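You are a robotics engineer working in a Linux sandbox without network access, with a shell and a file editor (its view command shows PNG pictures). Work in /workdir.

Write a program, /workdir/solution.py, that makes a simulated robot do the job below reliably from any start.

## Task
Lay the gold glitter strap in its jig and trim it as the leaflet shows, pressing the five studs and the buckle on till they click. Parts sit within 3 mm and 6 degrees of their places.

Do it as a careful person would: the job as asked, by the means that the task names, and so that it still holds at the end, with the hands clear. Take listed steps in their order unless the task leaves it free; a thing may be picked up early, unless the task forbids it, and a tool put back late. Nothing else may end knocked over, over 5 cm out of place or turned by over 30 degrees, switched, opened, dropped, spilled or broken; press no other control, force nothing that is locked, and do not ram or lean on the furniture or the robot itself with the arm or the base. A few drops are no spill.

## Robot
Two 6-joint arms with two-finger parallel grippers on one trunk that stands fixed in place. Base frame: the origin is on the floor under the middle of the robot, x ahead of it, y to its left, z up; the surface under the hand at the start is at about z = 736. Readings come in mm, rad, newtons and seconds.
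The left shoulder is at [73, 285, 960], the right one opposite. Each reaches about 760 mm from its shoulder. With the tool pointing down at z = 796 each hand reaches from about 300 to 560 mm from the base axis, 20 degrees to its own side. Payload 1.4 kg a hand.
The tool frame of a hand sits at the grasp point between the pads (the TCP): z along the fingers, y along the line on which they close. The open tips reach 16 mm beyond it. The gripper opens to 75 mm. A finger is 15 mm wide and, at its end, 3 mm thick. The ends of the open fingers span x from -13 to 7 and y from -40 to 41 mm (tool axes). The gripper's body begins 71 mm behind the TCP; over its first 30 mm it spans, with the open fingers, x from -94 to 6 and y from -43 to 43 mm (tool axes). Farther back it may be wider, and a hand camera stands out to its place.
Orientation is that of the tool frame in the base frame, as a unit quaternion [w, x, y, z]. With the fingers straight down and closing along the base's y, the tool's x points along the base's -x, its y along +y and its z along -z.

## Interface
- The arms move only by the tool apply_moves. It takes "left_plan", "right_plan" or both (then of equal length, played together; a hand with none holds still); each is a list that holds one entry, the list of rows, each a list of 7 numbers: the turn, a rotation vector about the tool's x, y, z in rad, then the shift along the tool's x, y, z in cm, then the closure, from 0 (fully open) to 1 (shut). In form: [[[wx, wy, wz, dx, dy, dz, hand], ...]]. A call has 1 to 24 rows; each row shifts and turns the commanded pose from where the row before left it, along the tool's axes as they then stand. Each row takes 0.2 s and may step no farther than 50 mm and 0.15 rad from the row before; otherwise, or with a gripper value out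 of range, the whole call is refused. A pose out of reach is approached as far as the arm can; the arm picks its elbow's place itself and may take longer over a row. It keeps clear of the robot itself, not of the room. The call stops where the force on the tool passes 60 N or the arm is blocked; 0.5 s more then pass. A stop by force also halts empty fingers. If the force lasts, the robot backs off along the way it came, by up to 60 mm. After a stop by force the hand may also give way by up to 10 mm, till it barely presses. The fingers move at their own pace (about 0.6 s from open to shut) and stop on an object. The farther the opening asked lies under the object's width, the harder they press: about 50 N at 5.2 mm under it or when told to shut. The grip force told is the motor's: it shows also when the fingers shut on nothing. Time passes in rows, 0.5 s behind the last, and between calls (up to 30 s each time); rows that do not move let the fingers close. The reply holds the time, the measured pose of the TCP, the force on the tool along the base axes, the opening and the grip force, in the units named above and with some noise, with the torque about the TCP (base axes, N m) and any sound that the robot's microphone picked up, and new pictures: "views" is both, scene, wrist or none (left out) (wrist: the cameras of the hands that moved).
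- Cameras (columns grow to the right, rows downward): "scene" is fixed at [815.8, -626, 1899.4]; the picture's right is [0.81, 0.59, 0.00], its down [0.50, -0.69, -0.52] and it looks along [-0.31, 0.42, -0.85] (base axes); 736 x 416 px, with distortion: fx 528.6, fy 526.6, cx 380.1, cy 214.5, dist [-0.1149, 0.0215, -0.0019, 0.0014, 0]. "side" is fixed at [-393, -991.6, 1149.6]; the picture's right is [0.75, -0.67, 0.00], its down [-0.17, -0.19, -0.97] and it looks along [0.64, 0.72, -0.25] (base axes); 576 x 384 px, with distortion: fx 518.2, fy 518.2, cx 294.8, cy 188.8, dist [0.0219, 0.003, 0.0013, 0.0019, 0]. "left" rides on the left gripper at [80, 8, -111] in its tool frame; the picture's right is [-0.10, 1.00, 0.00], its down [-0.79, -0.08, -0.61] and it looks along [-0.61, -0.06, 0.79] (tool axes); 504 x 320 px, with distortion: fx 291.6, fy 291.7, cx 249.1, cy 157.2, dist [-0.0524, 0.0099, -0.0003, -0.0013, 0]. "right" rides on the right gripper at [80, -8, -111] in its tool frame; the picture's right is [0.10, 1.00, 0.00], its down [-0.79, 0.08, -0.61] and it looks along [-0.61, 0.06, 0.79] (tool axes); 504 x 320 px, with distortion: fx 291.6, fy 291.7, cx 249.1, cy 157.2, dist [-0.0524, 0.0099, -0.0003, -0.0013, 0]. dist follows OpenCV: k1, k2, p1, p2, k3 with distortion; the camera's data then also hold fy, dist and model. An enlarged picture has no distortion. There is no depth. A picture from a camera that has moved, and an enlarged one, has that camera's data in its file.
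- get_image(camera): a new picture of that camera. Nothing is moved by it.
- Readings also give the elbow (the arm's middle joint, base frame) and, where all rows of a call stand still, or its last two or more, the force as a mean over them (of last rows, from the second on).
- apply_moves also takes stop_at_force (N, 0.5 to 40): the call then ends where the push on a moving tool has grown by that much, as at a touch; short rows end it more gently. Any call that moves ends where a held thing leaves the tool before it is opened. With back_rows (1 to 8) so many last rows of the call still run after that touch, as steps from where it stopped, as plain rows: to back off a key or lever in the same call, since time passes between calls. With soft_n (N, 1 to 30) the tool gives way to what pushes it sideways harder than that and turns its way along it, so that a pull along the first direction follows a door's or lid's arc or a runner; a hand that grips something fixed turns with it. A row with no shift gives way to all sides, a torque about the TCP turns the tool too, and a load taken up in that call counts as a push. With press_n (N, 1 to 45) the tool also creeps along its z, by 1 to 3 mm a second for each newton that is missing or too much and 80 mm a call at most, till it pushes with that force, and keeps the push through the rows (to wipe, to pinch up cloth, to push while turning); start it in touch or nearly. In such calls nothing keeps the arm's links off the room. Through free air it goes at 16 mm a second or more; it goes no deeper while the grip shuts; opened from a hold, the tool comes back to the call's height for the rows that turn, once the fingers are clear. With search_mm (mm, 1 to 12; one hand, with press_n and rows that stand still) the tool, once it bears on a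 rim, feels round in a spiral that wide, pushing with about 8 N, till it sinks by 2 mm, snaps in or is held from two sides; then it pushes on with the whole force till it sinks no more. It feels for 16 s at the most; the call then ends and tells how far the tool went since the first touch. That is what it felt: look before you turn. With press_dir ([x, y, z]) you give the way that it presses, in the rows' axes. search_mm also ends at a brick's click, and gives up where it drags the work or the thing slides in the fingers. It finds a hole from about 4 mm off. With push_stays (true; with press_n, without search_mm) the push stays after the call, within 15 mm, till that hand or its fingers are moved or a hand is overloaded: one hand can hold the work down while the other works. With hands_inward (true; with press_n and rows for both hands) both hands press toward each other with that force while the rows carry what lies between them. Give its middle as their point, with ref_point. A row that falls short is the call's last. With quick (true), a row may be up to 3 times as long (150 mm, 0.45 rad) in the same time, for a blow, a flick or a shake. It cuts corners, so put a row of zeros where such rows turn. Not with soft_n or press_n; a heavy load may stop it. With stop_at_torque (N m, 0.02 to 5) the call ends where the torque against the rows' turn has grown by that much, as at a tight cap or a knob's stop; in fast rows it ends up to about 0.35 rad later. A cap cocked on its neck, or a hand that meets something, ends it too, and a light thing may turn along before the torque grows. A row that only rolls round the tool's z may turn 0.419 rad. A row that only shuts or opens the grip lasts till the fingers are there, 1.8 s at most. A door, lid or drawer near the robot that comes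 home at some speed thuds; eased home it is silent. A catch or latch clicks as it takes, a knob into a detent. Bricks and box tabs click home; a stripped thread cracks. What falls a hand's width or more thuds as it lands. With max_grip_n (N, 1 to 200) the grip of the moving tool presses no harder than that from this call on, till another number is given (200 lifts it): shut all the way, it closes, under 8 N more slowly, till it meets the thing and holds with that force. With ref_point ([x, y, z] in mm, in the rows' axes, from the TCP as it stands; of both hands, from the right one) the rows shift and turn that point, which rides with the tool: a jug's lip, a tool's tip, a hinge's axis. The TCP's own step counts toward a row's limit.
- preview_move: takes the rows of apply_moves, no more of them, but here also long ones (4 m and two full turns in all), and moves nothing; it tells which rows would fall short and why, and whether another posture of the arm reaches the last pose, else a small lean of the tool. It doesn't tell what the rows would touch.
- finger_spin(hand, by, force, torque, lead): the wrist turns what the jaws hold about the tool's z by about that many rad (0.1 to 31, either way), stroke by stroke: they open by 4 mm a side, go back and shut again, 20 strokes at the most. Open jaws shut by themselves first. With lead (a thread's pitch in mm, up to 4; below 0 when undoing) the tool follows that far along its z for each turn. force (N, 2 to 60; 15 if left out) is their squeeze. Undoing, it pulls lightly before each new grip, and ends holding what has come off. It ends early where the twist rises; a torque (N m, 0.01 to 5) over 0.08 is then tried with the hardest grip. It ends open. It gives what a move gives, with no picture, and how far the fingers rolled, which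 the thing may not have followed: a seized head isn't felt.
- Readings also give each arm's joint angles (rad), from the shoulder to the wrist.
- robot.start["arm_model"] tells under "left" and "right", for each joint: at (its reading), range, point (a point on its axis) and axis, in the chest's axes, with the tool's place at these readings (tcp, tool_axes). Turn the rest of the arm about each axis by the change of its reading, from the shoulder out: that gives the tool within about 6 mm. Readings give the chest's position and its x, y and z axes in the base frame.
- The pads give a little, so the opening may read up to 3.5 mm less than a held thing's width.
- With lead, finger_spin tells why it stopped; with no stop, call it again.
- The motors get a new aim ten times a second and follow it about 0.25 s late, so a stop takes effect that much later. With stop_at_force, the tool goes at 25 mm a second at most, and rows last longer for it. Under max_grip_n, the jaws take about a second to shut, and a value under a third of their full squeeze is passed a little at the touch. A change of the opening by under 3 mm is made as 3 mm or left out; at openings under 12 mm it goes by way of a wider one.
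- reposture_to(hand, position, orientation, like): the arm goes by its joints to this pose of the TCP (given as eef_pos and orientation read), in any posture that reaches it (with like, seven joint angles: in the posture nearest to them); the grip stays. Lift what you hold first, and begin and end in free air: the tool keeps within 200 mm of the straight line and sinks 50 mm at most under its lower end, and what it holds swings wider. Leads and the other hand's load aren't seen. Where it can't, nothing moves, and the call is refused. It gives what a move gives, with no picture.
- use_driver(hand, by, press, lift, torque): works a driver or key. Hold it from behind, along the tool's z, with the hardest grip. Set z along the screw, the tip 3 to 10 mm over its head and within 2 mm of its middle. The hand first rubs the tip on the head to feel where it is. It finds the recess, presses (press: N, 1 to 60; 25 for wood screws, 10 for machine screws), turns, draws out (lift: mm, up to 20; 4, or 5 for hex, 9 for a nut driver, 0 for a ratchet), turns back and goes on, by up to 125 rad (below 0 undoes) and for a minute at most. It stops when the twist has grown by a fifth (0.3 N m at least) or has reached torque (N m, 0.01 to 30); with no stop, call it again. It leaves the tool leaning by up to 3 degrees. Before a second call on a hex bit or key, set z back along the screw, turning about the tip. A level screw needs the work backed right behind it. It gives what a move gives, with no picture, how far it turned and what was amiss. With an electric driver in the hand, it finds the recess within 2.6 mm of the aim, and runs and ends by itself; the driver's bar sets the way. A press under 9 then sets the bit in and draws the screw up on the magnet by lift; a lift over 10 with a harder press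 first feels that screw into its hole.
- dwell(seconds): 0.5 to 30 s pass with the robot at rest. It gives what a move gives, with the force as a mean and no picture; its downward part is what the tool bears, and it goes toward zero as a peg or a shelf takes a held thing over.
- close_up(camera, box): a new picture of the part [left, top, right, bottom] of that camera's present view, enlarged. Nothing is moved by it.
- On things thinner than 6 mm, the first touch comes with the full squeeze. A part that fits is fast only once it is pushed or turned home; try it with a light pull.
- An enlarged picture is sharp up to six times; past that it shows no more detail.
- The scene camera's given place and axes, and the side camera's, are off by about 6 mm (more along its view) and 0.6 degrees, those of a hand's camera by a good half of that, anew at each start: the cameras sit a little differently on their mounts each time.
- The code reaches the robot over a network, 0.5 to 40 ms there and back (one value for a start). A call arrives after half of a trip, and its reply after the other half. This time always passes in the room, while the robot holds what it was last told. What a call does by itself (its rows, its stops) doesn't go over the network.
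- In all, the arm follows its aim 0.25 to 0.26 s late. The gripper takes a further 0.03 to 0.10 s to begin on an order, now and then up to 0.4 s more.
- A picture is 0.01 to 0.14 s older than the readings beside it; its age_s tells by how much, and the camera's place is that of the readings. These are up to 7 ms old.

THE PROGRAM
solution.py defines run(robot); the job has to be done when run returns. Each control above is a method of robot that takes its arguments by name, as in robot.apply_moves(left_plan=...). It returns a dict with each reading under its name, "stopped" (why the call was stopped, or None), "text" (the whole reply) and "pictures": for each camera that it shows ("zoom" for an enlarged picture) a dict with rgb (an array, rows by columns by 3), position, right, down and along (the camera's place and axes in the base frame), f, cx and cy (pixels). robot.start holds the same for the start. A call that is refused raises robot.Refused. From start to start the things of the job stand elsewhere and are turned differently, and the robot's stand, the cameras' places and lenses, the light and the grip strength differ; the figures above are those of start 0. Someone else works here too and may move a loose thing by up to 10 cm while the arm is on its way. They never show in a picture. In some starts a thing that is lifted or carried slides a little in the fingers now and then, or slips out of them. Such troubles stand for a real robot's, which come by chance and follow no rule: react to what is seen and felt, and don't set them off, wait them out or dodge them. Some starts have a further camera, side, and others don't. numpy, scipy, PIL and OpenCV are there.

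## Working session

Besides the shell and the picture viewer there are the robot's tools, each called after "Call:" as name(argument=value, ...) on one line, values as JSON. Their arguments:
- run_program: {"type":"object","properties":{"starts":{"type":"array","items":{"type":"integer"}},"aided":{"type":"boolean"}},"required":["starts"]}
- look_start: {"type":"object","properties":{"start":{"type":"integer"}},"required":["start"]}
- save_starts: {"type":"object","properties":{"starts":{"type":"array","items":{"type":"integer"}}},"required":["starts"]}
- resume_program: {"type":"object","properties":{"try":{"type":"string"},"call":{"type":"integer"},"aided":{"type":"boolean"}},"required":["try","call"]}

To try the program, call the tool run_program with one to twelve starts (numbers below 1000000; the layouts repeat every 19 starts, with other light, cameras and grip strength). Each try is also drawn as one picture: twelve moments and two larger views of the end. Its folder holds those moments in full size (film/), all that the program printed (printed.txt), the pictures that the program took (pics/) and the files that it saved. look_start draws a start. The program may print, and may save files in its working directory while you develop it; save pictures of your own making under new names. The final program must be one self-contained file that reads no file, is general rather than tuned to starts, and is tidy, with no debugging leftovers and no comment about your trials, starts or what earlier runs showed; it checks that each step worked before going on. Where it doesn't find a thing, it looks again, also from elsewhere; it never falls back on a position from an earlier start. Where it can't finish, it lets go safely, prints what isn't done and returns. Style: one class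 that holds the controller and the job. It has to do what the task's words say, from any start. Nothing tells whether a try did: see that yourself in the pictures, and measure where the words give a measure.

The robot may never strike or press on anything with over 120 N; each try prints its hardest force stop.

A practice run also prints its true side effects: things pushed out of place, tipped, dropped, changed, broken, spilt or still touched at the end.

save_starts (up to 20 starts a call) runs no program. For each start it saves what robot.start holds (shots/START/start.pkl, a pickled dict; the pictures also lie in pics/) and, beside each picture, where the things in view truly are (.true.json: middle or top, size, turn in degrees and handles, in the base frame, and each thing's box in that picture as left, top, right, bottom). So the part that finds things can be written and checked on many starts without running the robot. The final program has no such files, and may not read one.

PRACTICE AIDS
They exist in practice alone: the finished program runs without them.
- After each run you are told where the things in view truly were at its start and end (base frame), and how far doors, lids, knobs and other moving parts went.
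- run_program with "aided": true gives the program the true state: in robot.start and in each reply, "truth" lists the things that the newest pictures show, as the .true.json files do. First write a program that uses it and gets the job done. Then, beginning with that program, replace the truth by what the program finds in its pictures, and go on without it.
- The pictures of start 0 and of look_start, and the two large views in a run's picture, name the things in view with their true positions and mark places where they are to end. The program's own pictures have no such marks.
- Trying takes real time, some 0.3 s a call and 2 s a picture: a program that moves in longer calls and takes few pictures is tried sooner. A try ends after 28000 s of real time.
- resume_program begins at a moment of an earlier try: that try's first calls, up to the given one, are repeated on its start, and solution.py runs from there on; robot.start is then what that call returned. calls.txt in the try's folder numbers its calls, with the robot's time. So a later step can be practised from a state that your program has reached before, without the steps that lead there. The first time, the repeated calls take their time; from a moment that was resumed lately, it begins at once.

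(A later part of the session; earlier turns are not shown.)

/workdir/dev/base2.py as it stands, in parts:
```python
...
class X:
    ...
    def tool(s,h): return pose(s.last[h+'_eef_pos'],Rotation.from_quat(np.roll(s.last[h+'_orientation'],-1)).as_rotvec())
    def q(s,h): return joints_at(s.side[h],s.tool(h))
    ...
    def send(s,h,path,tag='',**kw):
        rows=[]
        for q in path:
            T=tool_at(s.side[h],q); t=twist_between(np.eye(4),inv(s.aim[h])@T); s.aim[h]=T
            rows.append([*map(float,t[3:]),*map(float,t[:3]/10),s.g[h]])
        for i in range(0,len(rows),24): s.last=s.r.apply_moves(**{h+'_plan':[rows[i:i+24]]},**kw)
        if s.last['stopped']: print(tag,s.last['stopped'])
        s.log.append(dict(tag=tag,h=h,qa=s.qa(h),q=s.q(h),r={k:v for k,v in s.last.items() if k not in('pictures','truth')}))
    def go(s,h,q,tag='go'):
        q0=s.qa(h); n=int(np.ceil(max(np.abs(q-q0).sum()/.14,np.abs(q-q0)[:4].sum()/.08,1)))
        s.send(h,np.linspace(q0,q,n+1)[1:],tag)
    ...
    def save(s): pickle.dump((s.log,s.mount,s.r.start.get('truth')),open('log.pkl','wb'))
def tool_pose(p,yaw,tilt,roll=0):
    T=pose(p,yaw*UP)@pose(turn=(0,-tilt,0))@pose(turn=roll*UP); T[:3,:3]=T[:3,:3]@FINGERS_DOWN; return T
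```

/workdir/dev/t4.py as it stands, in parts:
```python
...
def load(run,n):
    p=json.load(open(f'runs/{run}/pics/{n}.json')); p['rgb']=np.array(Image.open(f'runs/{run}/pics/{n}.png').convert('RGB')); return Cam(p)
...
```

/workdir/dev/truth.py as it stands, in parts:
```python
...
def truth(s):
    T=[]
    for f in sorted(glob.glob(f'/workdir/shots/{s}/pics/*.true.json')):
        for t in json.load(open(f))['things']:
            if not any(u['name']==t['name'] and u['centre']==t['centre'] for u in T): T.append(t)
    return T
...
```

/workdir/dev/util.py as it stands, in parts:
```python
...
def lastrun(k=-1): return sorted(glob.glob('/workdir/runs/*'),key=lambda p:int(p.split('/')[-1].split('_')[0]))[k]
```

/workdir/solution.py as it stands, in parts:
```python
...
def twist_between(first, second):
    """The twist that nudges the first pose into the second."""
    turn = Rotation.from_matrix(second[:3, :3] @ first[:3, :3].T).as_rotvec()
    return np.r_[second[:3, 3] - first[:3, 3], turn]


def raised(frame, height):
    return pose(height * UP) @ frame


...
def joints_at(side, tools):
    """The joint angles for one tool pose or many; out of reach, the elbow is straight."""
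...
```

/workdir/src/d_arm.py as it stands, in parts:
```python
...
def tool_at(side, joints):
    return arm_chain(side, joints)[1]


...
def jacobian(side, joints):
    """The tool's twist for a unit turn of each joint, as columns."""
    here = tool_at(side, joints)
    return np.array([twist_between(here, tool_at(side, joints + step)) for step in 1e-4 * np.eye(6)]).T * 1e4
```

```bash
cd /workdir && for f in dev/lib.py dev/util.py dev/sheet.py dev/truth.py dev/base2.py dev/t6.py dev/t8.py dev/t9.py dev/t12.py; do echo "=== $f"; cat $f; done; ls runs; nproc; free -g
```

```text
=== dev/lib.py
import glob as _g
for _f in sorted(_g.glob('/workdir/src/*.py')): exec(compile(open(_f).read(),_f,'exec'))
from util import *
import time
def draw(view,items,scale,k=1):
    im=cv2.resize(view.rgb,None,fx=k,fy=k,interpolation=cv2.INTER_CUBIC) if k!=1 else view.rgb.copy()
    for shape,frame in items:
        e=outline(view,shape,frame,scale,2000)
        for p in ((e.pixels+.5)*k-.5).round().astype(int): im[p[1],p[0]]=(255,0,255); im[p[1]+1,p[0]]=(255,0,255) if k>1 else im[p[1]+1,p[0]]
    return im
=== dev/util.py
import glob,pickle,sys,numpy as np,cv2
from sheet import *
np.set_printoptions(precision=2,suppress=True,linewidth=160)
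def lastrun(k=-1): return sorted(glob.glob('/workdir/runs/*'),key=lambda p:int(p.split('/')[-1].split('_')[0]))[k]
=== dev/sheet.py
import numpy as np, cv2
from PIL import Image
def sheet(ims,n=3,out='/workdir/dev/a.png',labels=None,scale=1):
    H=max(i.shape[0] for i in ims);W=max(i.shape[1] for i in ims)
    o=[]
    for k,i in enumerate(ims):
        if i.ndim==2: i=np.dstack([i]*3)
        c=np.zeros((H,W,3),np.uint8); c[:i.shape[0],:i.shape[1]]=np.clip(i,0,255)
        if scale!=1: c=cv2.resize(c,None,fx=scale,fy=scale,interpolation=cv2.INTER_AREA if scale<1 else cv2.INTER_CUBIC)
        t=str(labels[k] if labels else k)
        cv2.putText(c,t,(3,14),0,0.5,(0,0,0),3);cv2.putText(c,t,(3,14),0,0.5,(255,255,0),1); o.append(c)
    while len(o)%n: o.append(o[0]*0)
    Image.fromarray(np.vstack([np.hstack(o[i:i+n]) for i in range(0,len(o),n)])).save(out)
=== dev/truth.py
import json,glob,pickle,sys
def truth(s):
    T=[]
    for f in sorted(glob.glob(f'/workdir/shots/{s}/pics/*.true.json')):
        for t in json.load(open(f))['things']:
            if not any(u['name']==t['name'] and u['centre']==t['centre'] for u in T): T.append(t)
    return T
if __name__=='__main__':
  for l in range(19):
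    for s in (l,l+19):
        T=truth(s)
        d=pickle.load(open(f'shots/{s}/start.pkl','rb'))
        g=lambda n:[t for t in T if t['name'].startswith(n)][0]
        I=lambda v:[int(x) for x in v]
        print(s,len(d['pictures']),I(g('glit')['centre']),g('glit')['yaw'],I(g('glit')['size']),g('glit')['tilt'],I(g('glit')['foot_top_z']),'|',I(g('large')['centre']),I(g('large')['size']),I(g('large')['foot_top_z']),I(g('small')['size']),I(g('trim')['size']),I(g('yellow')['size']),[t['tilt'] for t in T if t['tilt']])
  print([t for t in truth(2) if t['name'].startswith('strap')])
=== dev/base2.py
import pickle
np.set_printoptions(precision=2,suppress=True,linewidth=160)
class X:
    def __init__(s,robot):
        s.r=robot; s.last=robot.start; s.log=[]; s.side={'left':1,'right':-1}; s.aim={}; s.mount={}; s.g={'left':0,'right':0}
        for h in s.side:
            m=robot.start['arm_model'][h]; T=pose(np.array(m['tcp'])+[0,0,960],Rotation.from_matrix(np.array(m['tool_axes']).T).as_rotvec())
            s.aim[h]=T; s.mount[h]=inv(T)@camera_of(robot.start['pictures'][h])
    def tool(s,h): return pose(s.last[h+'_eef_pos'],Rotation.from_quat(np.roll(s.last[h+'_orientation'],-1)).as_rotvec())
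    def q(s,h): return joints_at(s.side[h],s.tool(h))
    def qa(s,h): return joints_at(s.side[h],s.aim[h])
    def send(s,h,path,tag='',**kw):
        rows=[]
        for q in path:
            T=tool_at(s.side[h],q); t=twist_between(np.eye(4),inv(s.aim[h])@T); s.aim[h]=T
            rows.append([*map(float,t[3:]),*map(float,t[:3]/10),s.g[h]])
        for i in range(0,len(rows),24): s.last=s.r.apply_moves(**{h+'_plan':[rows[i:i+24]]},**kw)
        if s.last['stopped']: print(tag,s.last['stopped'])
        s.log.append(dict(tag=tag,h=h,qa=s.qa(h),q=s.q(h),r={k:v for k,v in s.last.items() if k not in('pictures','truth')}))
    def go(s,h,q,tag='go'):
        q0=s.qa(h); n=int(np.ceil(max(np.abs(q-q0).sum()/.14,np.abs(q-q0)[:4].sum()/.08,1)))
        s.send(h,np.linspace(q0,q,n+1)[1:],tag)
    def look(s,h,P,k,tag=''):
        c=apply(inv(s.tool(h)@s.mount[h]),P); n=c[:2]/c[2]; r2=n@n; u,v=n*(1-.0524*r2+.0099*r2*r2)*291.6+(249.1,157.2)
        w,hh=504/k,320/k; u=np.clip(u,w/2,504-w/2); v=np.clip(v,hh/2,320-hh/2)
        p=s.r.close_up(camera=h,box=[int(b) for b in (u-w/2,v-hh/2,u+w/2,v+hh/2)])['pictures']['zoom']
        s.log[-1].setdefault('pics',[]).append((tag,p))
    def save(s): pickle.dump((s.log,s.mount,s.r.start.get('truth')),open('log.pkl','wb'))
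def tool_pose(p,yaw,tilt,roll=0):
    T=pose(p,yaw*UP)@pose(turn=(0,-tilt,0))@pose(turn=roll*UP); T[:3,:3]=T[:3,:3]@FINGERS_DOWN; return T
=== dev/t6.py
from lib import *
from truth import truth
from kin import quat
J=jig_shape()
def und(p):
    K=np.array([[p['f'],0,p['cx']],[0,p['fy'],p['cy']],[0,0,1.]]); K2=K.copy(); K2[1,1]=p['f']
    return make_view({**p,'rgb':cv2.undistort(p['rgb'],K,np.array(p['dist']),None,K2)},camera_of(p))
M={'left':[],'right':[]}; out={}
for s in range(38):
    d=pickle.load(open(f'shots/{s}/start.pkl','rb'))
    for h in M:
        m=d['arm_model'][h]; T=pose(np.array(m['tcp'])+[0,0,960]); T[:3,:3]=np.array(m['tool_axes']).T
        M[h].append(twist_between(np.eye(4),inv(T)@camera_of(d['pictures'][h])))
        if s==3: q=joints_at(1 if h=='left' else -1,T); print(q,m['at'],twist_between(T,tool_at(1 if h=='left' else -1,q)))
    v=und(d['pictures']['scene']); rgb=v.rgb.astype(float)
    lab,n=ndimage.label((rgb[...,2]>1.5*rgb[...,0])&(rgb[...,2]>1.15*rgb[...,1])&(rgb[...,2]>50))
    best=None;t0=time.time();nc=0
    for i in range(1,n+1):
        yx=np.argwhere(lab==i)
        if not 20<len(yx)<900: continue
        p=on_level(v,yx.mean(0)[::-1],760)
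        if not(200<p[0]<750 and abs(p[1])<500): continue
        nc+=1
        c=v.camera[:3,3]
        G=[pose(c+(p-c)*k,a*DEG*UP)@pose((122,0,-22)) for a in range(0,360,2) for k in (.95,1,1.05)]
        f=locate([v],J,G,1,6,[40]*3+[.01,.01,.1],2.5,4)
        if best is None or f.quality>best.quality: best=f
    if best is None: print(s,'none'); continue
    T=truth(s); z=[t for t in T if 'large' in t['name']][0]['foot_top_z'][0]; c=v.camera[:3,3]; F=best.frame; k=(z-c[2])/(F[2,3]-c[2]); F[:3,3]=c+(F[:3,3]-c)*k
    F=pose(F[:3,3],heading(F)*UP); lf=[t for t in T if 'leaflet' in t['name']]
    if best.quality>out.get(s%19,(0,0))[1]: out[s%19]=(F,best.quality,T,k,lf)
for h in M: print(h,np.mean(M[h],0).round(4).tolist(),np.std(M[h],0).round(4).tolist())
P=[];S=[]
for s in sorted(out):
    F,q,T,k,lf=out[s]
    print(s,round(q,2),F[:3,3].round(),round(heading(F)/DEG),round(k*230),T[0]['size'][0],*([apply(inv(F),lf[0]['centre']).round(),round(lf[0]['yaw']-heading(F)/DEG),lf[0]['size']] if lf else []))
    P+=[apply(inv(F),t['centre']) for t in T if 'strap' not in t['name']]; S.append(apply(inv(F),T[0]['centre']))
print(np.min(P,0),np.max(P,0),np.min(S,0),np.max(S,0))
pickle.dump({s:out[s][0] for s in out},open('dev/jigs.pkl','wb'))
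=== dev/t8.py
from lib import *
J=jig_shape(); JP=pickle.load(open('dev/jigs.pkl','rb')); OUT={}; ims=[]
def cover(v,tool,gap=75,pad=0.025):
    for c in finger_clouds(gap)+[block((-94,6),(-75,75),(-85,-66))]:
        cv2.fillConvexPoly(v.cover,cv2.convexHull(project(v,apply(tool,c)).astype(np.int32)),1)
    k=int(v.f*pad)*2+1; v.cover=cv2.dilate(v.cover,np.ones((k,k),np.uint8))
for s in (6,4,12):
    L,M,T=pickle.load(open(f'runs/007_start{s}/log.pkl','rb')); sc=T[0]['size'][0]/230
    for h,sd in (('left',1),('right',-1)):
        O=[]
        for e in L:
            if e['h']!=h or e['tag']!='cal': continue
            V=[make_view(p,camera_of(p)) for t,p in e['pics']]; tool=V[1].camera@inv(M[h])
            for v in V: cover(v,tool)
            G=[nudged(JP[s],[0,0,dz,a*DEG,b*DEG,y*DEG]) for dz in (-8,0,8,16) for y in (-6,-3,0,3,6) for a,b in [(0,0),(3,0),(-3,0),(0,3),(0,-3)]]
            f=max([locate(W,J,G,sc,30,[20]*3+[.1]*3,1.5,6) for W in (V,V[::-1])],key=lambda f:f.quality)
            f=refine(V,J,f.frame,sc,f.frame,[20]*3+[.1]*3,1.5)
            f=refine(V,J,f.frame,sc,f.frame,[20]*3+[.1]*3,.8)
            O.append((joints_at(sd,tool),inv(V[1].camera)@f.frame,f.quality,f.error,e['qa']))
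            if len(O)==1: im=draw(V[0],[(J,f.frame)],sc); im[V[0].cover>0]//=2; ims.append(im)
        print(s,h,[round(float(o[2]),2) for o in O],np.median([o[3] for o in O],0)*[1,1,1,57,57,57]); OUT[s,h]=(O,M[h],JP[s])
pickle.dump(OUT,open('dev/fits.pkl','wb')); sheet(ims)
=== dev/t9.py
from lib import *
OUT=pickle.load(open('dev/fits.pkl','rb'))
def grav(sd,q):
    def U(q):
        P,T=arm_chain(sd,q); return 9.81e-3*(1.5*(P[0,2]+P[1,2])/2+1.0*(P[1,2]+P[2,2])/2+.45*P[2,2]+.4*apply(T,WRIST_IN_TOOL)[2]+.7*apply(T,[-44,0,-100])[2])
    return -np.array([U(q+e)-U(q-e) for e in np.eye(6)*1e-4])/2e-4
for key,(O,M,J0) in OUT.items():
    sd=1 if key[1]=='left' else -1
    O=[o for o in O if o[2]>.45 and o[3][:3].max()<1.]
    G=[grav(sd,o[0]) for o in O]
    for mode in ('off+lag','off+flex+lag'):
        def res(p,show=False):
            Jp=nudged(J0,[*p[:3],0,0,p[3]]); Mm=nudged(M,p[4:10]); r=[]
            for o,g in zip(O,G):
                q=o[0]+p[10:16]
                if 'flex' in mode: q=q+p[16:22]*g
                if 'sign' in mode: q=q+p[22:28]*np.tanh(g/.03)
                if 'lag' in mode: q=q+p[22:28]*np.tanh((o[4]-o[0])/.002)
                C=tool_at(sd,q)@Mm; r.append(twist_between(Jp,C@o[1]))
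            r=np.array(r)
            if show: return r
            sg=np.array([np.hypot(o[3],[.3]*3+[.002]*3) for o in O])
            return np.r_[(r/sg).ravel(),p/np.r_[8,8,1,.02,[2.5]*3,[.005]*3,[.05]*6,[.01,.005,.005,.05,.05,.05],[.02]*6]]
        p=least_squares(res,np.zeros(28),x_scale='jac',loss='soft_l1').x; r=res(p,True)
        print(key,mode,'rms',r.std(0)*[1,1,1,57,57,57])
        if mode=='off+flex+lag': print('      jig',p[:3].round(1),'mount',(p[4:10]*[1,1,1,57,57,57]).round(1),'off',(p[10:16]*57).round(1),*(['flex',p[16:22]*57,'b',p[22:]*57] if mode!='off' else []))
    if key==(12,'left'): print(np.c_[r*[1,1,1,57,57,57],[o[2] for o in O],[o[3]*[1,1,1,57,57,57] for o in O]])
=== dev/t12.py
import geo
from geo import *
def finger(g):
    def half(sd):
        y=lambda t: sd*(37.5+t)
        body=[(x-b*np.sign(x),y(t),z) for x in (g.x0,) for t,z,b in ((g.i,g.z,.3),(g.i+.4*(g.t0-g.i),g.z,.3),(g.t0,g.z-g.r,.6))]+[(g.xb,y(t),g.z) for t in (g.i,g.t0)]
        body+=[(x,y(t),-5) for x in (g.x0,g.xb2) for t in (g.i,g.t1)]
        pad=[(g.xp,y(t),g.z-.3) for t in (0,g.i)]+[(g.xb,y(t),g.z-.3) for t in (0,g.i)]+[(x,y(t),-5) for x in (g.xp,g.xb2) for t in (0,g.i)]
        return [np.array(body,float),np.array(pad,float)]
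    return [half(-1),half(1)],[]
g=dict(x0=7,z=16,i=.8,t0=2.8,r=.8,xb=-8,xb2=-23,t1=7,xp=6.5)
D=[]
for s in (6,4,12):
    L,M,T=pickle.load(open(f'runs/007_start{s}/log.pkl','rb'))
    for e in L:
        if e.get('pics') and e['pics'][0][0]=='tip': D.append(Record(V=[make_view(p,M[e['h']]) for t,p in e['pics']],F=np.eye(4),s=1,n=f"{s}{e['h']}"))
S=make_shape(*finger(Record(**g)),.3)
for d in D:
    G=[pose(d.V[0].camera[:3,2]*k) for k in (-6,-3,0,3,6)]
    f=locate(d.V,S,G,1,9,[5]*3+[.006]*3,.4,5); d.F=f.frame; print(d.n,f.quality,twist_between(np.eye(4),f.frame)*[1,1,1,57,57,57])
    print([apply(inv(d.F),on_level(v,[[0,0]],0)) for v in d.V[:0]],end='')
sheet([draw(v,[(S,d.F)],1) for d in D[:3] for v in d.V],3)
002_start3
004_start6
005_start6
006_start1
006_start12
006_start14
006_start6
006_start9
007_start12
007_start4
007_start6
2
               total        used        free      shared  buff/cache   available
Mem:               3           0           3           0           0           3
Swap:              0           0           0
```

View /workdir/start0/pics/000_scene.png

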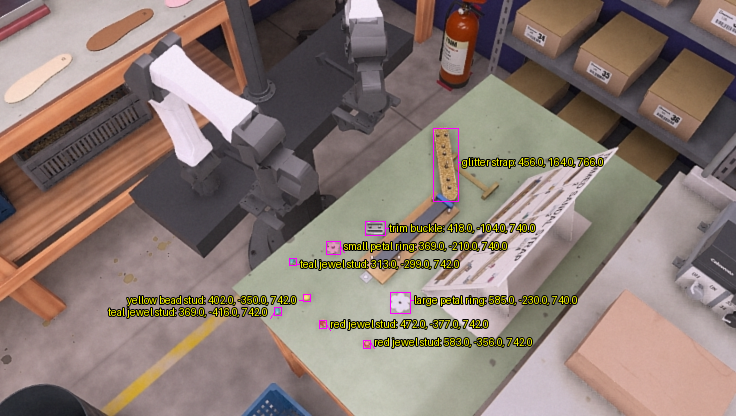

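```bash
cd /workdir && python3 -c "
import sys; sys.path.insert(0,'dev')
from truth import truth
import pickle
for t in truth(6): print(t['name'],t['centre'],t['size'],t['yaw'])
print(pickle.load(open('dev/jigs.pkl','rb'))[6].round(2))
"
cat > dev/e5.py <<'E'
def run(robot):
    x=X(robot)
    for h,sd in x.side.items(): x.go(h,joints_at(sd,tool_pose([200,540*sd,980],sd*1.0)))
    h='right'; sd=-1
    for p,yaw,tilt in (([420,-300,850],0,0),([450,-50,850],.5,.25),([400,-100,850],-.7,0),([300,-350,850],0,0),([470,-20,850],2.0,0.1)):
        T=tool_pose(p,yaw,tilt); qh=joints_at(sd,T); qu=joints_at(sd,raised(T,20)); ql=joints_at(sd,raised(T,-6))
        d=np.where(ql-qh<-1e-5,-1,1); b=np.zeros(6); print('pose',p,yaw,tilt,'q',qh,'dq',(ql-qh)*1e3)
        for it in range(4):
            x.go(h,qu-d*.03+b)
            x.send(h,np.linspace(qu-d*.03+b,qh+b,5)[1:])
            e=qh-x.q(h); print('  ',it,(e*1e3).round(1),twist_between(T,x.tool(h))[:3],(b*1e3).round(1))
            if it<3: b=b+e
        x.last=robot.dwell(seconds=3); print('   dwell',((qh-x.q(h))*1e3).round(1),twist_between(T,x.tool(h))[:3])
        for k in (3,6,9):
            ql=joints_at(sd,raised(T,-k)); x.send(h,[ql+b]); print('   down',k,((ql-x.q(h))*1e3).round(1),twist_between(T,x.tool(h))[:3])
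    x.save()
E
cat src/*.py dev/base2.py dev/e5.py > solution.py
```

```text
glitter strap [568.0, 204.0, 753.0] [230.0, 40.0, 28.0] 71.0
large petal ring [581.0, -10.0, 741.0] [46.0, 42.0, 8.0] -144.0
small petal ring [349.0, -292.0, 741.0] [32.0, 29.0, 8.0] -11.0
yellow bead stud [482.0, -359.0, 743.0] [15.0, 15.0, 13.0] -4.0
teal jewel stud [540.0, -129.0, 743.0] [15.0, 15.0, 13.0] -122.0
teal jewel stud [353.0, 25.0, 743.0] [15.0, 15.0, 13.0] -81.0
red jewel stud [313.0, -367.0, 743.0] [15.0, 15.0, 13.0] -27.0
red jewel stud [550.0, -258.0, 743.0] [15.0, 15.0, 13.0] -102.0
trim buckle [556.0, -199.0, 741.0] [34.0, 46.0, 8.0] -165.0
strap leaflet [708.0, -194.0, 869.0] [418.0, 192.0, 264.0] -101.0
[[-1.6000e-01  9.9000e-01  0.0000e+00  4.7111e+02]
 [-9.9000e-01 -1.6000e-01  0.0000e+00 -1.0200e+02]
 [ 0.0000e+00  0.0000e+00  1.0000e+00  7.3700e+02]
 [ 0.0000e+00  0.0000e+00  0.0000e+00  1.0000e+00]]
```

Call:
run_program(starts=[6], aided=true)

```text
start 6: the program crashed; ended at 0 s after 0 calls; force stops 0; side effects: none; picture: runs/008_start6/film.png
truly, at the start (base frame, mm): glitter strap middle [568.0, 204.0, 753.0], turned 71.0 degrees; large petal ring middle [581.0, -10.0, 741.0], turned -144.0 degrees; small petal ring middle [349.0, -292.0, 741.0], turned -11.0 degrees; yellow bead stud middle [482.0, -359.0, 743.0], turned -4.0 degrees; teal jewel stud middle [540.0, -129.0, 743.0], turned -122.0 degrees; teal jewel stud middle [353.0, 25.0, 743.0], turned -81.0 degrees; red jewel stud middle [313.0, -367.0, 743.0], turned -27.0 degrees; red jewel stud middle [550.0, -258.0, 743.0], turned -102.0 degrees; trim buckle middle [556.0, -199.0, 741.0], turned -165.0 degrees; strap leaflet middle [708.0, -194.0, 869.0], turned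 -101.0 degrees
truly, at the end (base frame, mm): glitter strap middle [568.0, 204.0, 753.0], turned 71.0 degrees; large petal ring middle [581.0, -10.0, 741.0], turned -144.0 degrees; small petal ring middle [349.0, -292.0, 741.0], turned -11.0 degrees; yellow bead stud middle [482.0, -359.0, 743.0], turned -4.0 degrees; teal jewel stud middle [540.0, -129.0, 743.0], turned -122.0 degrees; teal jewel stud middle [353.0, 25.0, 743.0], turned -81.0 degrees; red jewel stud middle [313.0, -367.0, 743.0], turned -27.0 degrees; red jewel stud middle [550.0, -258.0, 743.0], turned -102.0 degrees; trim buckle middle [556.0, -199.0, 741.0], turned -165.0 degrees; strap leaflet middle [708.0, -194.0, 869.0], turned -101.0 degrees
Traceback (most recent call last):
  File "solution.py", line 418, in run
    for h,sd in x.side.items(): x.go(h,joints_at(sd,tool_pose([200,540*sd,980],sd*1.0)))
                                                    ~~~~~~~~~^^^^^^^^^^^^^^^^^^^^^^^^^
TypeError: tool_pose() missing 1 required positional argument: 'tilt'
```

```bash
cd /workdir && sed -i 's/def tool_pose(p,yaw,tilt,roll=0)/def tool_pose(p,yaw,tilt=0,roll=0)/' dev/base2.py && cat src/*.py dev/base2.py dev/e5.py > solution.py
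```

```text
(no output)
```

Call:
run_program(starts=[6], aided=true)

```text
start 6: the program ran to its end; ended at 113 s after 64 calls; force stops 0; side effects: none; picture: runs/009_start6/film.png
truly, at the start (base frame, mm): glitter strap middle [568.0, 204.0, 753.0], turned 71.0 degrees; large petal ring middle [581.0, -10.0, 741.0], turned -144.0 degrees; small petal ring middle [349.0, -292.0, 741.0], turned -11.0 degrees; yellow bead stud middle [482.0, -359.0, 743.0], turned -4.0 degrees; teal jewel stud middle [540.0, -129.0, 743.0], turned -122.0 degrees; teal jewel stud middle [353.0, 25.0, 743.0], turned -81.0 degrees; red jewel stud middle [313.0, -367.0, 743.0], turned -27.0 degrees; red jewel stud middle [550.0, -258.0, 743.0], turned -102.0 degrees; trim buckle middle [556.0, -199.0, 741.0], turned -165.0 degrees; strap leaflet middle [708.0, -194.0, 869.0], turned -101.0 degrees
truly, at the end (base frame, mm): glitter strap middle [568.0, 204.0, 753.0], turned 71.0 degrees; large petal ring middle [581.0, -10.0, 741.0], turned -144.0 degrees; small petal ring middle [349.0, -292.0, 741.0], turned -11.0 degrees; yellow bead stud middle [482.0, -359.0, 743.0], turned -4.0 degrees; teal jewel stud middle [540.0, -129.0, 743.0], turned -122.0 degrees; teal jewel stud middle [353.0, 25.0, 743.0], turned -81.0 degrees; red jewel stud middle [313.0, -367.0, 743.0], turned -27.0 degrees; red jewel stud middle [550.0, -258.0, 743.0], turned -102.0 degrees; trim buckle middle [556.0, -199.0, 741.0], turned -165.0 degrees; strap leaflet middle [708.0, -194.0, 869.0], turned -101.0 degrees
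 -6.2  2.4  8.   8.3]
   3 [ 1.4  6.7 -7.2  1.6 -1.7  4. ] [-0.8 -0.7  1.1] [ 5.6  7.9  7.5 -6.2  1.7  2.7]
   dwell [ 1.5  6.8 -7.9  2.1 -1.8  3.8] [-0.8 -0.8  1. ]
   down 3 [ 1.   7.  -4.8  2.6 -0.4  4.1] [ 0.1 -0.2 -1.1]
   down 6 [ 1.1  7.2 -6.2  1.9 -1.3  2.2] [-0.4 -0.5 -4.4]
   down 9 [-1.  11.1 -8.5  0.5 -0.8  3.8] [-1.4  0.  -6.3]
pose [400, -100, 850] -0.7 0 q [ 0.43  0.62  1.53  0.99  0.   -1.13] dq [  0.     8.13  11.91 -20.04   0.     0.  ]
   0 [11.5  7.5  7.4 -3.6  2.7 -0.3] [ 4.6 -3.4  4.4] [0. 0. 0. 0. 0. 0.]
   1 [-10.9   5.6  -1.2  -3.    4.2   5. ] [-2.2  3.   1.7] [11.5  7.5  7.4 -3.6  2.7 -0.3]
   2 [ 3.4 -2.7  0.8 -1.   0.  -1.1] [ 0.4 -1.3 -0.8] [ 0.7 13.1  6.2 -6.6  7.   4.7]
   3 [  0.8   3.2 -11.3   8.   -5.7  -0.3] [-1.5  0.  -1.2] [ 4.  10.4  7.  -7.5  7.   3.6]
   dwell [  0.7   3.4 -12.    8.6  -5.7  -0.2] [-1.6  0.  -1.3]
   down 3 [-0.   4.3 -9.2  7.6 -5.7  0.5] [-1.   0.6 -3.3]
   down 6 [-1.7  4.7 -9.   7.1 -5.7 -0.4] [-1.4  1.1 -6.1]
   down 9 [-0.9  3.4 -6.3  5.8 -5.7 -1.2] [-0.9  1.  -9. ]
pose [300, -350, 850] 0 0 q [-0.17  0.2   2.15  0.8   0.    0.17] dq [  0.    12.58  12.19 -24.76   0.     0.  ]
   0 [  2.5   3.2  17.4 -14.    2.9   3.5] [ 3.1 -1.5  4.4] [0. 0. 0. 0. 0. 0.]
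   1 [ -1.8   8.3 -11.1   1.5   4.3   1.8] [-2.8  0.3 -0.1] [  2.5   3.2  17.4 -14.    2.9   3.5]
   2 [ 3.5 -0.4 -0.   4.1 -2.7 -5.5] [ 0.8 -0.8 -0.3] [  0.6  11.5   6.3 -12.5   7.2   5.4]
   3 [ -4.4 -12.9   6.4   2.2  -1.3   8.4] [ 1.7  1.4 -1.9] [ 4.1 11.   6.3 -8.4  4.5 -0.1]
   dwell [ -4.4 -12.9   6.4   2.2  -1.3   8.4] [ 1.7  1.4 -1.9]
   down 3 [ -4.9 -11.3   8.1   0.8  -1.6   8.9] [ 2.2  1.5 -4.2]
   down 6 [-2.2 -9.9  4.2  1.4 -1.3  4.2] [ 0.9  0.8 -7.6]
   down 9 [-2.9 -6.8  6.3 -1.8 -1.6  2.9] [ 1.3  0.9 -9.4]
pose [470, -20, 850] 2.0 0.1 q [0.65 1.04 0.77 1.31 0.1  1.35] dq [  0.     0.41  23.01 -23.42   0.     0.  ]
   0 [  2.4  -2.7  28.4 -22.9   1.3   6. ] [ 1.3 -0.7  5.9] [0. 0. 0. 0. 0. 0.]
   1 [ -4.5   1.1 -50.8  29.2   1.3   1.8] [ -5.5  -1.7 -12.1] [  2.4  -2.7  28.4 -22.9   1.3   6. ]
   2 [-0.6  5.5  6.1 -4.6  1.8 -0.7] [0.8 0.6 4.2] [ -2.1  -1.5 -22.5   6.2   2.6   7.8]
   3 [  5.3  -6.3  54.  -25.2  -1.9  -0.3] [ 6.1  1.7 10.5] [ -2.7   4.  -16.4   1.7   4.5   7.1]
   dwell [  5.3  -7.5  56.7 -26.6  -1.9  -0.3] [ 6.2  1.8 10.6]
   down 3 [  5.2 -13.5  55.1 -29.9  -2.2  -1.8] [4.9 0.9 4.3]
   down 6 [  5.1 -13.8  40.4 -21.3  -2.1  -1. ] [ 3.8  0.1 -2.5]
   down 9 [  5.3  -9.1  39.  -18.4  -2.3  -3.6] [ 4.7  0.7 -3.6]
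```

```bash
cd /workdir && cat > dev/t13.py <<'E'
from lib import *
L,M,T=pickle.load(open(sys.argv[1]+'/log.pkl','rb'))
np.set_printoptions(precision=1,suppress=True,linewidth=200,formatter={'float':lambda v:f'{v:6.1f}'})
for e in L[2:]:
    h=e['h']; sd=-1; r=e['r']; J=jacobian(sd,e['q']); J[:3]/=1000
    tau=J.T@np.r_[r[h+'_ft_force'],r[h+'_wrist_torque']]
    print(f"{e['tag']:3s}{r['time_s']:6.1f}",(e['qa']-e['q'])*1e3,-tau*10,twist_between(tool_at(sd,e['qa']),tool_at(sd,e['q']))*[1,1,1,1e3,1e3,1e3])
print(L[5]['r']['text'])
E
python3 dev/t13.py runs/009_start6
```

```text
go   16.0 [   0.6   11.6   -7.9   -1.6   -4.1   -7.0] [   3.5   -0.8   -6.5   -5.6    1.4   -0.5] [  -1.9    0.2    2.4    3.8   -2.0    6.5]
     17.3 [   2.5   12.6    5.8   -6.4   10.0    3.5] [   1.6    1.9    1.2   -0.3    0.8    0.0] [   1.7   -2.4    5.7  -10.0  -12.0   -6.0]
go   18.5 [  -8.7  -15.0    1.3   -6.3   -2.0    0.6] [  -0.6   -4.5   -4.8   -1.3   -0.2   -0.3] [  -2.2    3.6   -4.6    2.5   20.0    8.1]
     19.8 [   2.8    9.7    4.9   -2.6    4.0   11.1] [  -0.4    2.3   -2.3   -4.0    0.0    0.0] [   2.1   -1.2    4.4   -4.1  -11.9  -13.9]
go   21.2 [  -2.8  -13.8   -4.4   -1.6   -6.0   -5.3] [   0.0   -9.7  -12.6   -5.5   -0.1   -0.3] [  -2.8    1.8   -5.5    6.5   19.8    8.1]
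     22.6 [   9.2   12.3   -1.7   -0.6    6.0    2.7] [   0.5    5.0    3.0   -0.6    0.2    0.5] [   0.7   -4.2    3.9   -6.1  -10.0  -11.9]
go   23.9 [  -6.9  -18.0   -0.8   -3.2   -8.0   -7.2] [  -4.7   -7.2   -3.6    1.3   -1.7    0.2] [  -2.4    3.5   -6.2    8.3   22.0   14.1]
     25.2 [   3.7   13.4    4.0   -3.4    8.0    8.2] [   5.1    3.8    0.4   -2.4    2.7   -0.2] [   2.0   -2.3    5.5   -8.0  -14.1  -11.9]
     29.5 [   3.0   15.1    2.9   -4.0    8.0    6.9] [   1.7    2.8   -0.2   -2.2    0.4    0.1] [   1.7   -2.1    5.9   -8.0  -14.1   -9.9]
     30.3 [   3.2   13.8    5.1   -6.9    8.0    6.7] [   0.0    3.5    0.9   -1.6   -0.6    0.4] [   1.7   -2.2    6.0   -8.0  -12.1   -9.9]
     31.0 [   3.0   16.6    2.3   -4.8    8.0    6.9] [  -0.0    4.3    4.1    0.9    0.3    0.3] [   1.6   -2.1    6.3   -8.0  -14.1   -9.9]
go   34.2 [   0.1    6.6    5.0   -8.4   -7.4   -5.6] [   0.6   -6.3  -13.5  -10.5   -0.5   -0.1] [  -0.7    0.7    4.1    6.3    0.3    7.3]
     35.5 [   3.6   11.6    6.6   -1.1    1.2    4.7] [   5.7    8.1   11.3    6.5    2.1    0.1] [   3.4    0.2    6.9    9.3  -14.5   -8.4]
go   36.6 [  -5.8  -16.8  -13.5    7.8  -10.9   -3.2] [   0.8   -4.6   -1.4    1.3    0.3   -0.7] [  -5.0    2.1  -10.9   -3.4   24.4   11.7]
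     38.0 [  -2.0   19.6   -6.2    2.4    8.0    8.3] [   3.2    6.6    2.3   -1.5    1.2   -0.1] [   0.8    0.5    7.0    3.8  -16.5   -7.9]
go   39.3 [  -4.4  -14.0  -14.3   10.5   -4.3   -9.2] [  -0.8   -6.7   -5.6   -1.9   -0.6   -0.2] [  -3.4    0.7   -9.9   -7.7   16.5   14.4]
     40.8 [   5.6    7.9    7.5   -6.2    1.7    2.7] [  -0.0    2.6    8.8    7.2   -0.4    0.8] [   2.9   -1.4    5.4    4.1   -8.4   -8.6]
go   41.9 [  -0.5   -4.4  -15.1    4.5   -6.8  -13.7] [  -4.1   -9.6   -8.4   -3.0   -1.5   -0.0] [  -3.4   -1.1   -5.9   -5.5   14.9   15.4]
     43.2 [   6.9   14.6    0.3   -4.6   -0.0    6.7] [   2.8    3.7    6.9    4.7    1.2   -0.1] [   2.1   -2.1    6.5    7.0   -7.8  -13.5]
     47.5 [   6.6   14.9    2.7   -3.6    1.3    6.9] [  -1.3    7.9    5.6    1.2   -0.2    0.3] [   3.0   -1.6    7.3    8.0  -11.7  -13.6]
     48.2 [   6.7   15.1    1.3   -4.3    0.4    4.9] [  -2.3    2.0   -0.0   -1.2   -1.0    0.5] [   2.6   -1.9    7.0    7.3   -9.8  -11.6]
     49.0 [   4.6   19.0   -0.9   -5.7    0.9    6.5] [   3.5    3.8    3.3    1.0    1.0    0.1] [   1.6   -1.3    8.0    7.3  -10.1  -11.1]
go   52.3 [  -4.2  -16.5    6.9    2.5    0.9  -13.4] [  -0.6    0.5    9.2    8.7   -0.3    1.0] [   0.2    1.5   -4.7   -4.1    6.4   17.5]
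     53.7 [  11.5    7.5    7.4   -3.6    2.7   -0.3] [   0.2    4.0    0.9   -1.5    0.1   -0.1] [   4.6   -3.4    4.4    2.2  -11.5  -11.2]
go   54.8 [  -3.2  -11.1  -17.4   12.7   -1.8   -9.2] [  -0.3   -3.8   -4.3   -1.6    0.6   -1.1] [  -3.8   -0.2   -8.3   -4.8   15.4   12.3]
     56.1 [   0.7   13.1    6.2   -6.6    7.0    4.7] [   1.2    4.3    2.8   -0.2   -0.1    0.5] [   2.5   -0.3    6.1   -0.9  -14.5   -5.3]
go   57.5 [  -4.3  -13.0  -10.6    6.4   -6.1   -5.0] [  -0.7   -4.4   -1.7    1.3   -0.1   -0.4] [  -3.9    1.2   -7.2   -1.2   18.2    9.3]
     58.8 [   4.0   10.4    7.0   -7.5    7.0    3.6] [   1.2    0.1   -0.0   -0.3    0.4    0.3] [   2.9   -1.6    5.3   -2.2  -11.9   -7.6]
go   60.2 [  -3.6  -12.4  -12.1    4.5   -8.9   -6.0] [   0.2   -4.4   -5.0   -1.7    0.4   -0.2] [  -4.7    1.0   -7.2    0.2   22.0    9.6]
     61.5 [   4.8   13.6   -4.3    0.5    1.3    3.3] [   3.1    7.4    4.6   -0.3    0.5    0.2] [   1.4   -1.6    4.1    2.9   -9.5   -8.1]
     65.8 [   4.0   14.8   -2.2    0.1    1.3    4.1] [  -1.6    2.9   -0.8   -2.6   -0.6   -0.2] [   1.9   -1.0    5.0    4.1  -12.1   -8.1]
     66.5 [   2.4   15.2   -2.0   -0.4    1.3    3.2] [  -1.8    5.0    3.2   -0.3   -1.3   -0.3] [   1.6   -0.5    5.2    4.1  -12.1   -5.5]
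     67.3 [   3.1   13.8    0.7   -1.7    1.3    2.4] [  -2.6    4.6    2.0   -1.1   -1.5    0.5] [   2.1   -0.5    5.2    4.1  -12.1   -5.5]
go   72.2 [  -1.1  -17.3   16.2  -10.3   -4.9   -3.1] [   0.4    3.3    8.6    4.7    0.1    0.3] [   1.9    0.6   -0.5    7.0   10.2    4.3]
     73.5 [   2.5    3.2   17.4  -14.0    2.9    3.5] [  -2.5    2.6    1.3   -1.5   -1.3    0.7] [   3.1   -1.5    4.4   -4.0   -6.0   -6.0]
go   74.9 [  -6.6  -11.9    2.6  -10.0   -3.5   -5.4] [  -1.3   -4.9   -6.0   -0.7   -1.0    0.3] [  -1.9    2.4   -1.8    7.1   18.3   12.1]
     76.2 [   0.6   11.5    6.3  -12.5    7.2    5.4] [  -0.0    2.5    3.8    0.7   -0.2    0.3] [   0.4   -1.2    4.2   -8.0   -4.0   -6.0]
go   77.5 [  -3.3  -11.3   -4.9    2.6   -6.5   -8.8] [   0.3   -4.9   -5.3    0.0    0.2   -0.2] [  -1.5    1.9   -3.7    9.0   12.2   12.2]
     78.9 [   4.1   11.0    6.3   -8.4    4.5   -0.1] [  -1.8    4.0    3.8   -0.0   -0.9    0.7] [   1.2   -2.0    4.0   -6.0   -8.0   -4.0]
go   80.2 [  -7.3  -11.6    0.2   -2.1   -4.5   -4.8] [  -2.0   -0.2    0.1    0.7   -1.1    0.1] [  -0.8    2.5   -2.6    7.0   12.4   12.2]
     81.6 [  -0.3   -1.8   12.7   -6.3    3.2    8.3] [   2.8    3.8    2.5   -1.2    1.8    0.1] [   2.9   -0.6    2.1   -4.0   -4.0   -8.0]
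     85.8 [  -0.8   -0.2   14.4   -7.6    2.9    8.7] [   0.9    0.8   -0.7   -1.4    0.7    0.1] [   3.4   -0.5    2.7   -4.0   -6.0   -8.0]
     86.6 [   1.9    1.1   10.5   -7.0    3.2    4.1] [   0.8    1.9   -3.2   -4.6    0.2    0.6] [   2.2   -1.2    2.3   -4.0   -4.0   -6.0]
     87.3 [   1.2    4.3   12.6  -10.3    2.9    2.8] [   0.1    1.4    0.3   -1.5    0.2    0.6] [   2.6   -1.1    3.5   -4.0   -6.0   -4.0]
go   98.1 [   2.9    9.1    3.2   -4.1   -1.1    4.2] [  -3.6    6.2   10.3   10.0   -0.3   -1.3] [   0.7   -1.0    5.1    5.7   -5.6   -7.0]
     99.4 [   2.4   -2.7   28.4  -22.9    1.3    6.0] [   3.0    0.1    1.6    1.9    1.5    0.3] [   1.3   -0.7    5.9    0.4   -2.5   -8.4]
go  100.8 [  -5.0  -22.8   13.0   -8.2   -8.6   -7.6] [  -3.2   -5.1   -3.7   -1.4   -1.8   -0.0] [  -2.7    2.8   -7.9   -3.5   19.1   12.9]
    102.1 [  -2.1   -1.5  -22.5    6.2    2.6    7.8] [   0.6   -8.6  -12.9  -10.6   -0.3    2.0] [  -4.1   -2.3   -6.2  -13.3   13.1   -5.7]
go  103.7 [  -9.3    3.0   -6.9    7.3   -3.4   -1.7] [  -4.4    4.8    9.2    9.7   -1.3   -2.0] [  -2.3    4.8   -0.4    4.7   -1.0   11.2]
    105.0 [  -2.7    4.0  -16.4    1.7    4.5    7.1] [  -0.7  -11.9  -15.8  -12.5   -0.8    2.7] [  -3.0   -1.5   -2.1  -10.3    6.5   -4.5]
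go  106.3 [  -7.3   -1.0   -1.1   -1.6   -5.1   -5.5] [  -2.1   -4.2   -3.9   -2.4   -1.6    0.5] [  -2.8    3.5   -0.9    1.9    5.5   13.1]
    107.7 [   2.6   -2.3   37.6  -23.5    2.6    6.7] [  -0.5    3.2   -0.2   -2.6    0.3    0.8] [   3.0    0.2    8.4    4.9  -10.2   -9.4]
    112.0 [   2.5   -9.6   38.7  -28.3    2.3    5.2] [  -2.2    0.5    1.1    1.1   -0.9    0.2] [   1.8   -0.6    5.2   -1.5   -1.6   -7.8]
    112.7 [   2.4   -9.8   24.0  -19.6    2.4    6.1] [   6.4    4.5    4.4    2.7    2.5   -0.9] [   0.7   -1.5    1.4   -5.4    3.4   -8.5]
    113.4 [   2.6   -5.1   22.7  -16.7    2.2    3.5] [  -1.1    9.6   15.9   14.1    0.0   -2.4] [   1.5   -0.9    3.3   -1.4   -1.6   -6.1]
time_s: 19.8
left_eef_pos: [200.4, 540.6, 980.0]
left_orientation: [-0.003, -0.477, 0.879, 0.0]
left_ft_force: [1.9, 2.8, 1.3]
left_wrist_torque: [0.02, 0.03, 0.03]
left_finger_gap: 75.0
left_grasp_force: 0.1
left_joint angles: [-1.035, 0.195, 0.0, 1.611, 1.339, 1.574, -0.038]
left_elbow: [96.9, 360.9, 1218.9]
right_eef_pos: [420.3, -298.8, 848.7]
right_orientation: [0.0, 0.004, 1.0, 0.003]
right_ft_force: [-1.3, 0.1, 1.2]
right_wrist_torque: [-0.02, 0.03, 0.0]
right_finger_gap: 75.0
right_grasp_force: 0.1
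right_joint angles: [0.0, 0.597, 0.0, 1.576, 0.969, 1.566, 0.009]
right_elbow: [228.0, -300.1, 1178.0]
right joints allow a turn about the tool's z of: [2.094, -2.094]
chest position: [0.0, -0.1, 959.9]
chest axes: [[1.0, 0.0, 0.0], [0.0, 1.0, 0.0], [0.0, 0.0, 1.0]]
```

```bash
cd /workdir && cat > dev/e5.py <<'E'
def run(robot):
    x=X(robot)
    for h,sd in x.side.items(): x.go(h,joints_at(sd,tool_pose([200,540*sd,980],sd*1.0)))
    h='right'; sd=-1
    T=tool_pose([420,-300,800],0,0); q=joints_at(sd,T); x.go(h,q)
    for i in range(6): x.send(h,[q],'0')
    for j,st,n in ((0,.0015,12),(0,-.0015,14),(2,.003,12),(2,-.003,14)):
        for i in range(n):
            q=q+np.eye(6)[j]*st; x.send(h,[q],f'{j}{"+" if st>0 else "-"}')
    x.g[h]=1
    x.go(h,joints_at(sd,T))
    for z in list(range(770,700,-5))+list(range(700,640,-10)):
        x.send(h,[joints_at(sd,tool_pose([420,-300,z],0,0))],str(z))
        if x.last['stopped']: break
    x.go(h,joints_at(sd,T))
    x.save()
E
cat src/*.py dev/base2.py dev/e5.py > solution.py
cat > dev/t13.py <<'E'
from lib import *
L,M,T=pickle.load(open(lastrun()+'/log.pkl','rb'))
np.set_printoptions(precision=1,suppress=True,linewidth=200,formatter={'float':lambda v:f'{v:.1f}'})
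for e in L[2:]:
    h=e['h']; sd=-1; r=e['r']; J=jacobian(sd,e['q']); J[:3]/=1000
    tau=J.T@np.r_[r[h+'_ft_force'],r[h+'_wrist_torque']]
    print(f"{e['tag']:3s}",(e['qa']-e['q'])*1e3,r[h+'_eef_pos'],*([r[h+'_ft_force'],r[h+'_wrist_torque'],-tau] if len(e['tag'])==3 else []))
E
```

```text
(no output)
```

Call:
run_program(starts=[6], aided=true)

```text
start 6: the program ran to its end; ended at 79 s after 85 calls; force stops 0; side effects: none; picture: runs/010_start6/film.png
truly, at the start (base frame, mm): glitter strap middle [568.0, 204.0, 753.0], turned 71.0 degrees; large petal ring middle [581.0, -10.0, 741.0], turned -144.0 degrees; small petal ring middle [349.0, -292.0, 741.0], turned -11.0 degrees; yellow bead stud middle [482.0, -359.0, 743.0], turned -4.0 degrees; teal jewel stud middle [540.0, -129.0, 743.0], turned -122.0 degrees; teal jewel stud middle [353.0, 25.0, 743.0], turned -81.0 degrees; red jewel stud middle [313.0, -367.0, 743.0], turned -27.0 degrees; red jewel stud middle [550.0, -258.0, 743.0], turned -102.0 degrees; trim buckle middle [556.0, -199.0, 741.0], turned -165.0 degrees; strap leaflet middle [708.0, -194.0, 869.0], turned -101.0 degrees
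truly, at the end (base frame, mm): glitter strap middle [568.0, 204.0, 753.0], turned 71.0 degrees; large petal ring middle [581.0, -10.0, 741.0], turned -144.0 degrees; small petal ring middle [349.0, -292.0, 741.0], turned -11.0 degrees; yellow bead stud middle [482.0, -359.0, 743.0], turned -4.0 degrees; teal jewel stud middle [540.0, -129.0, 743.0], turned -122.0 degrees; teal jewel stud middle [353.0, 25.0, 743.0], turned -81.0 degrees; red jewel stud middle [313.0, -367.0, 743.0], turned -27.0 degrees; red jewel stud middle [550.0, -258.0, 743.0], turned -102.0 degrees; trim buckle middle [556.0, -199.0, 741.0], turned -165.0 degrees; strap leaflet middle [708.0, -194.0, 869.0], turned -101.0 degrees
```

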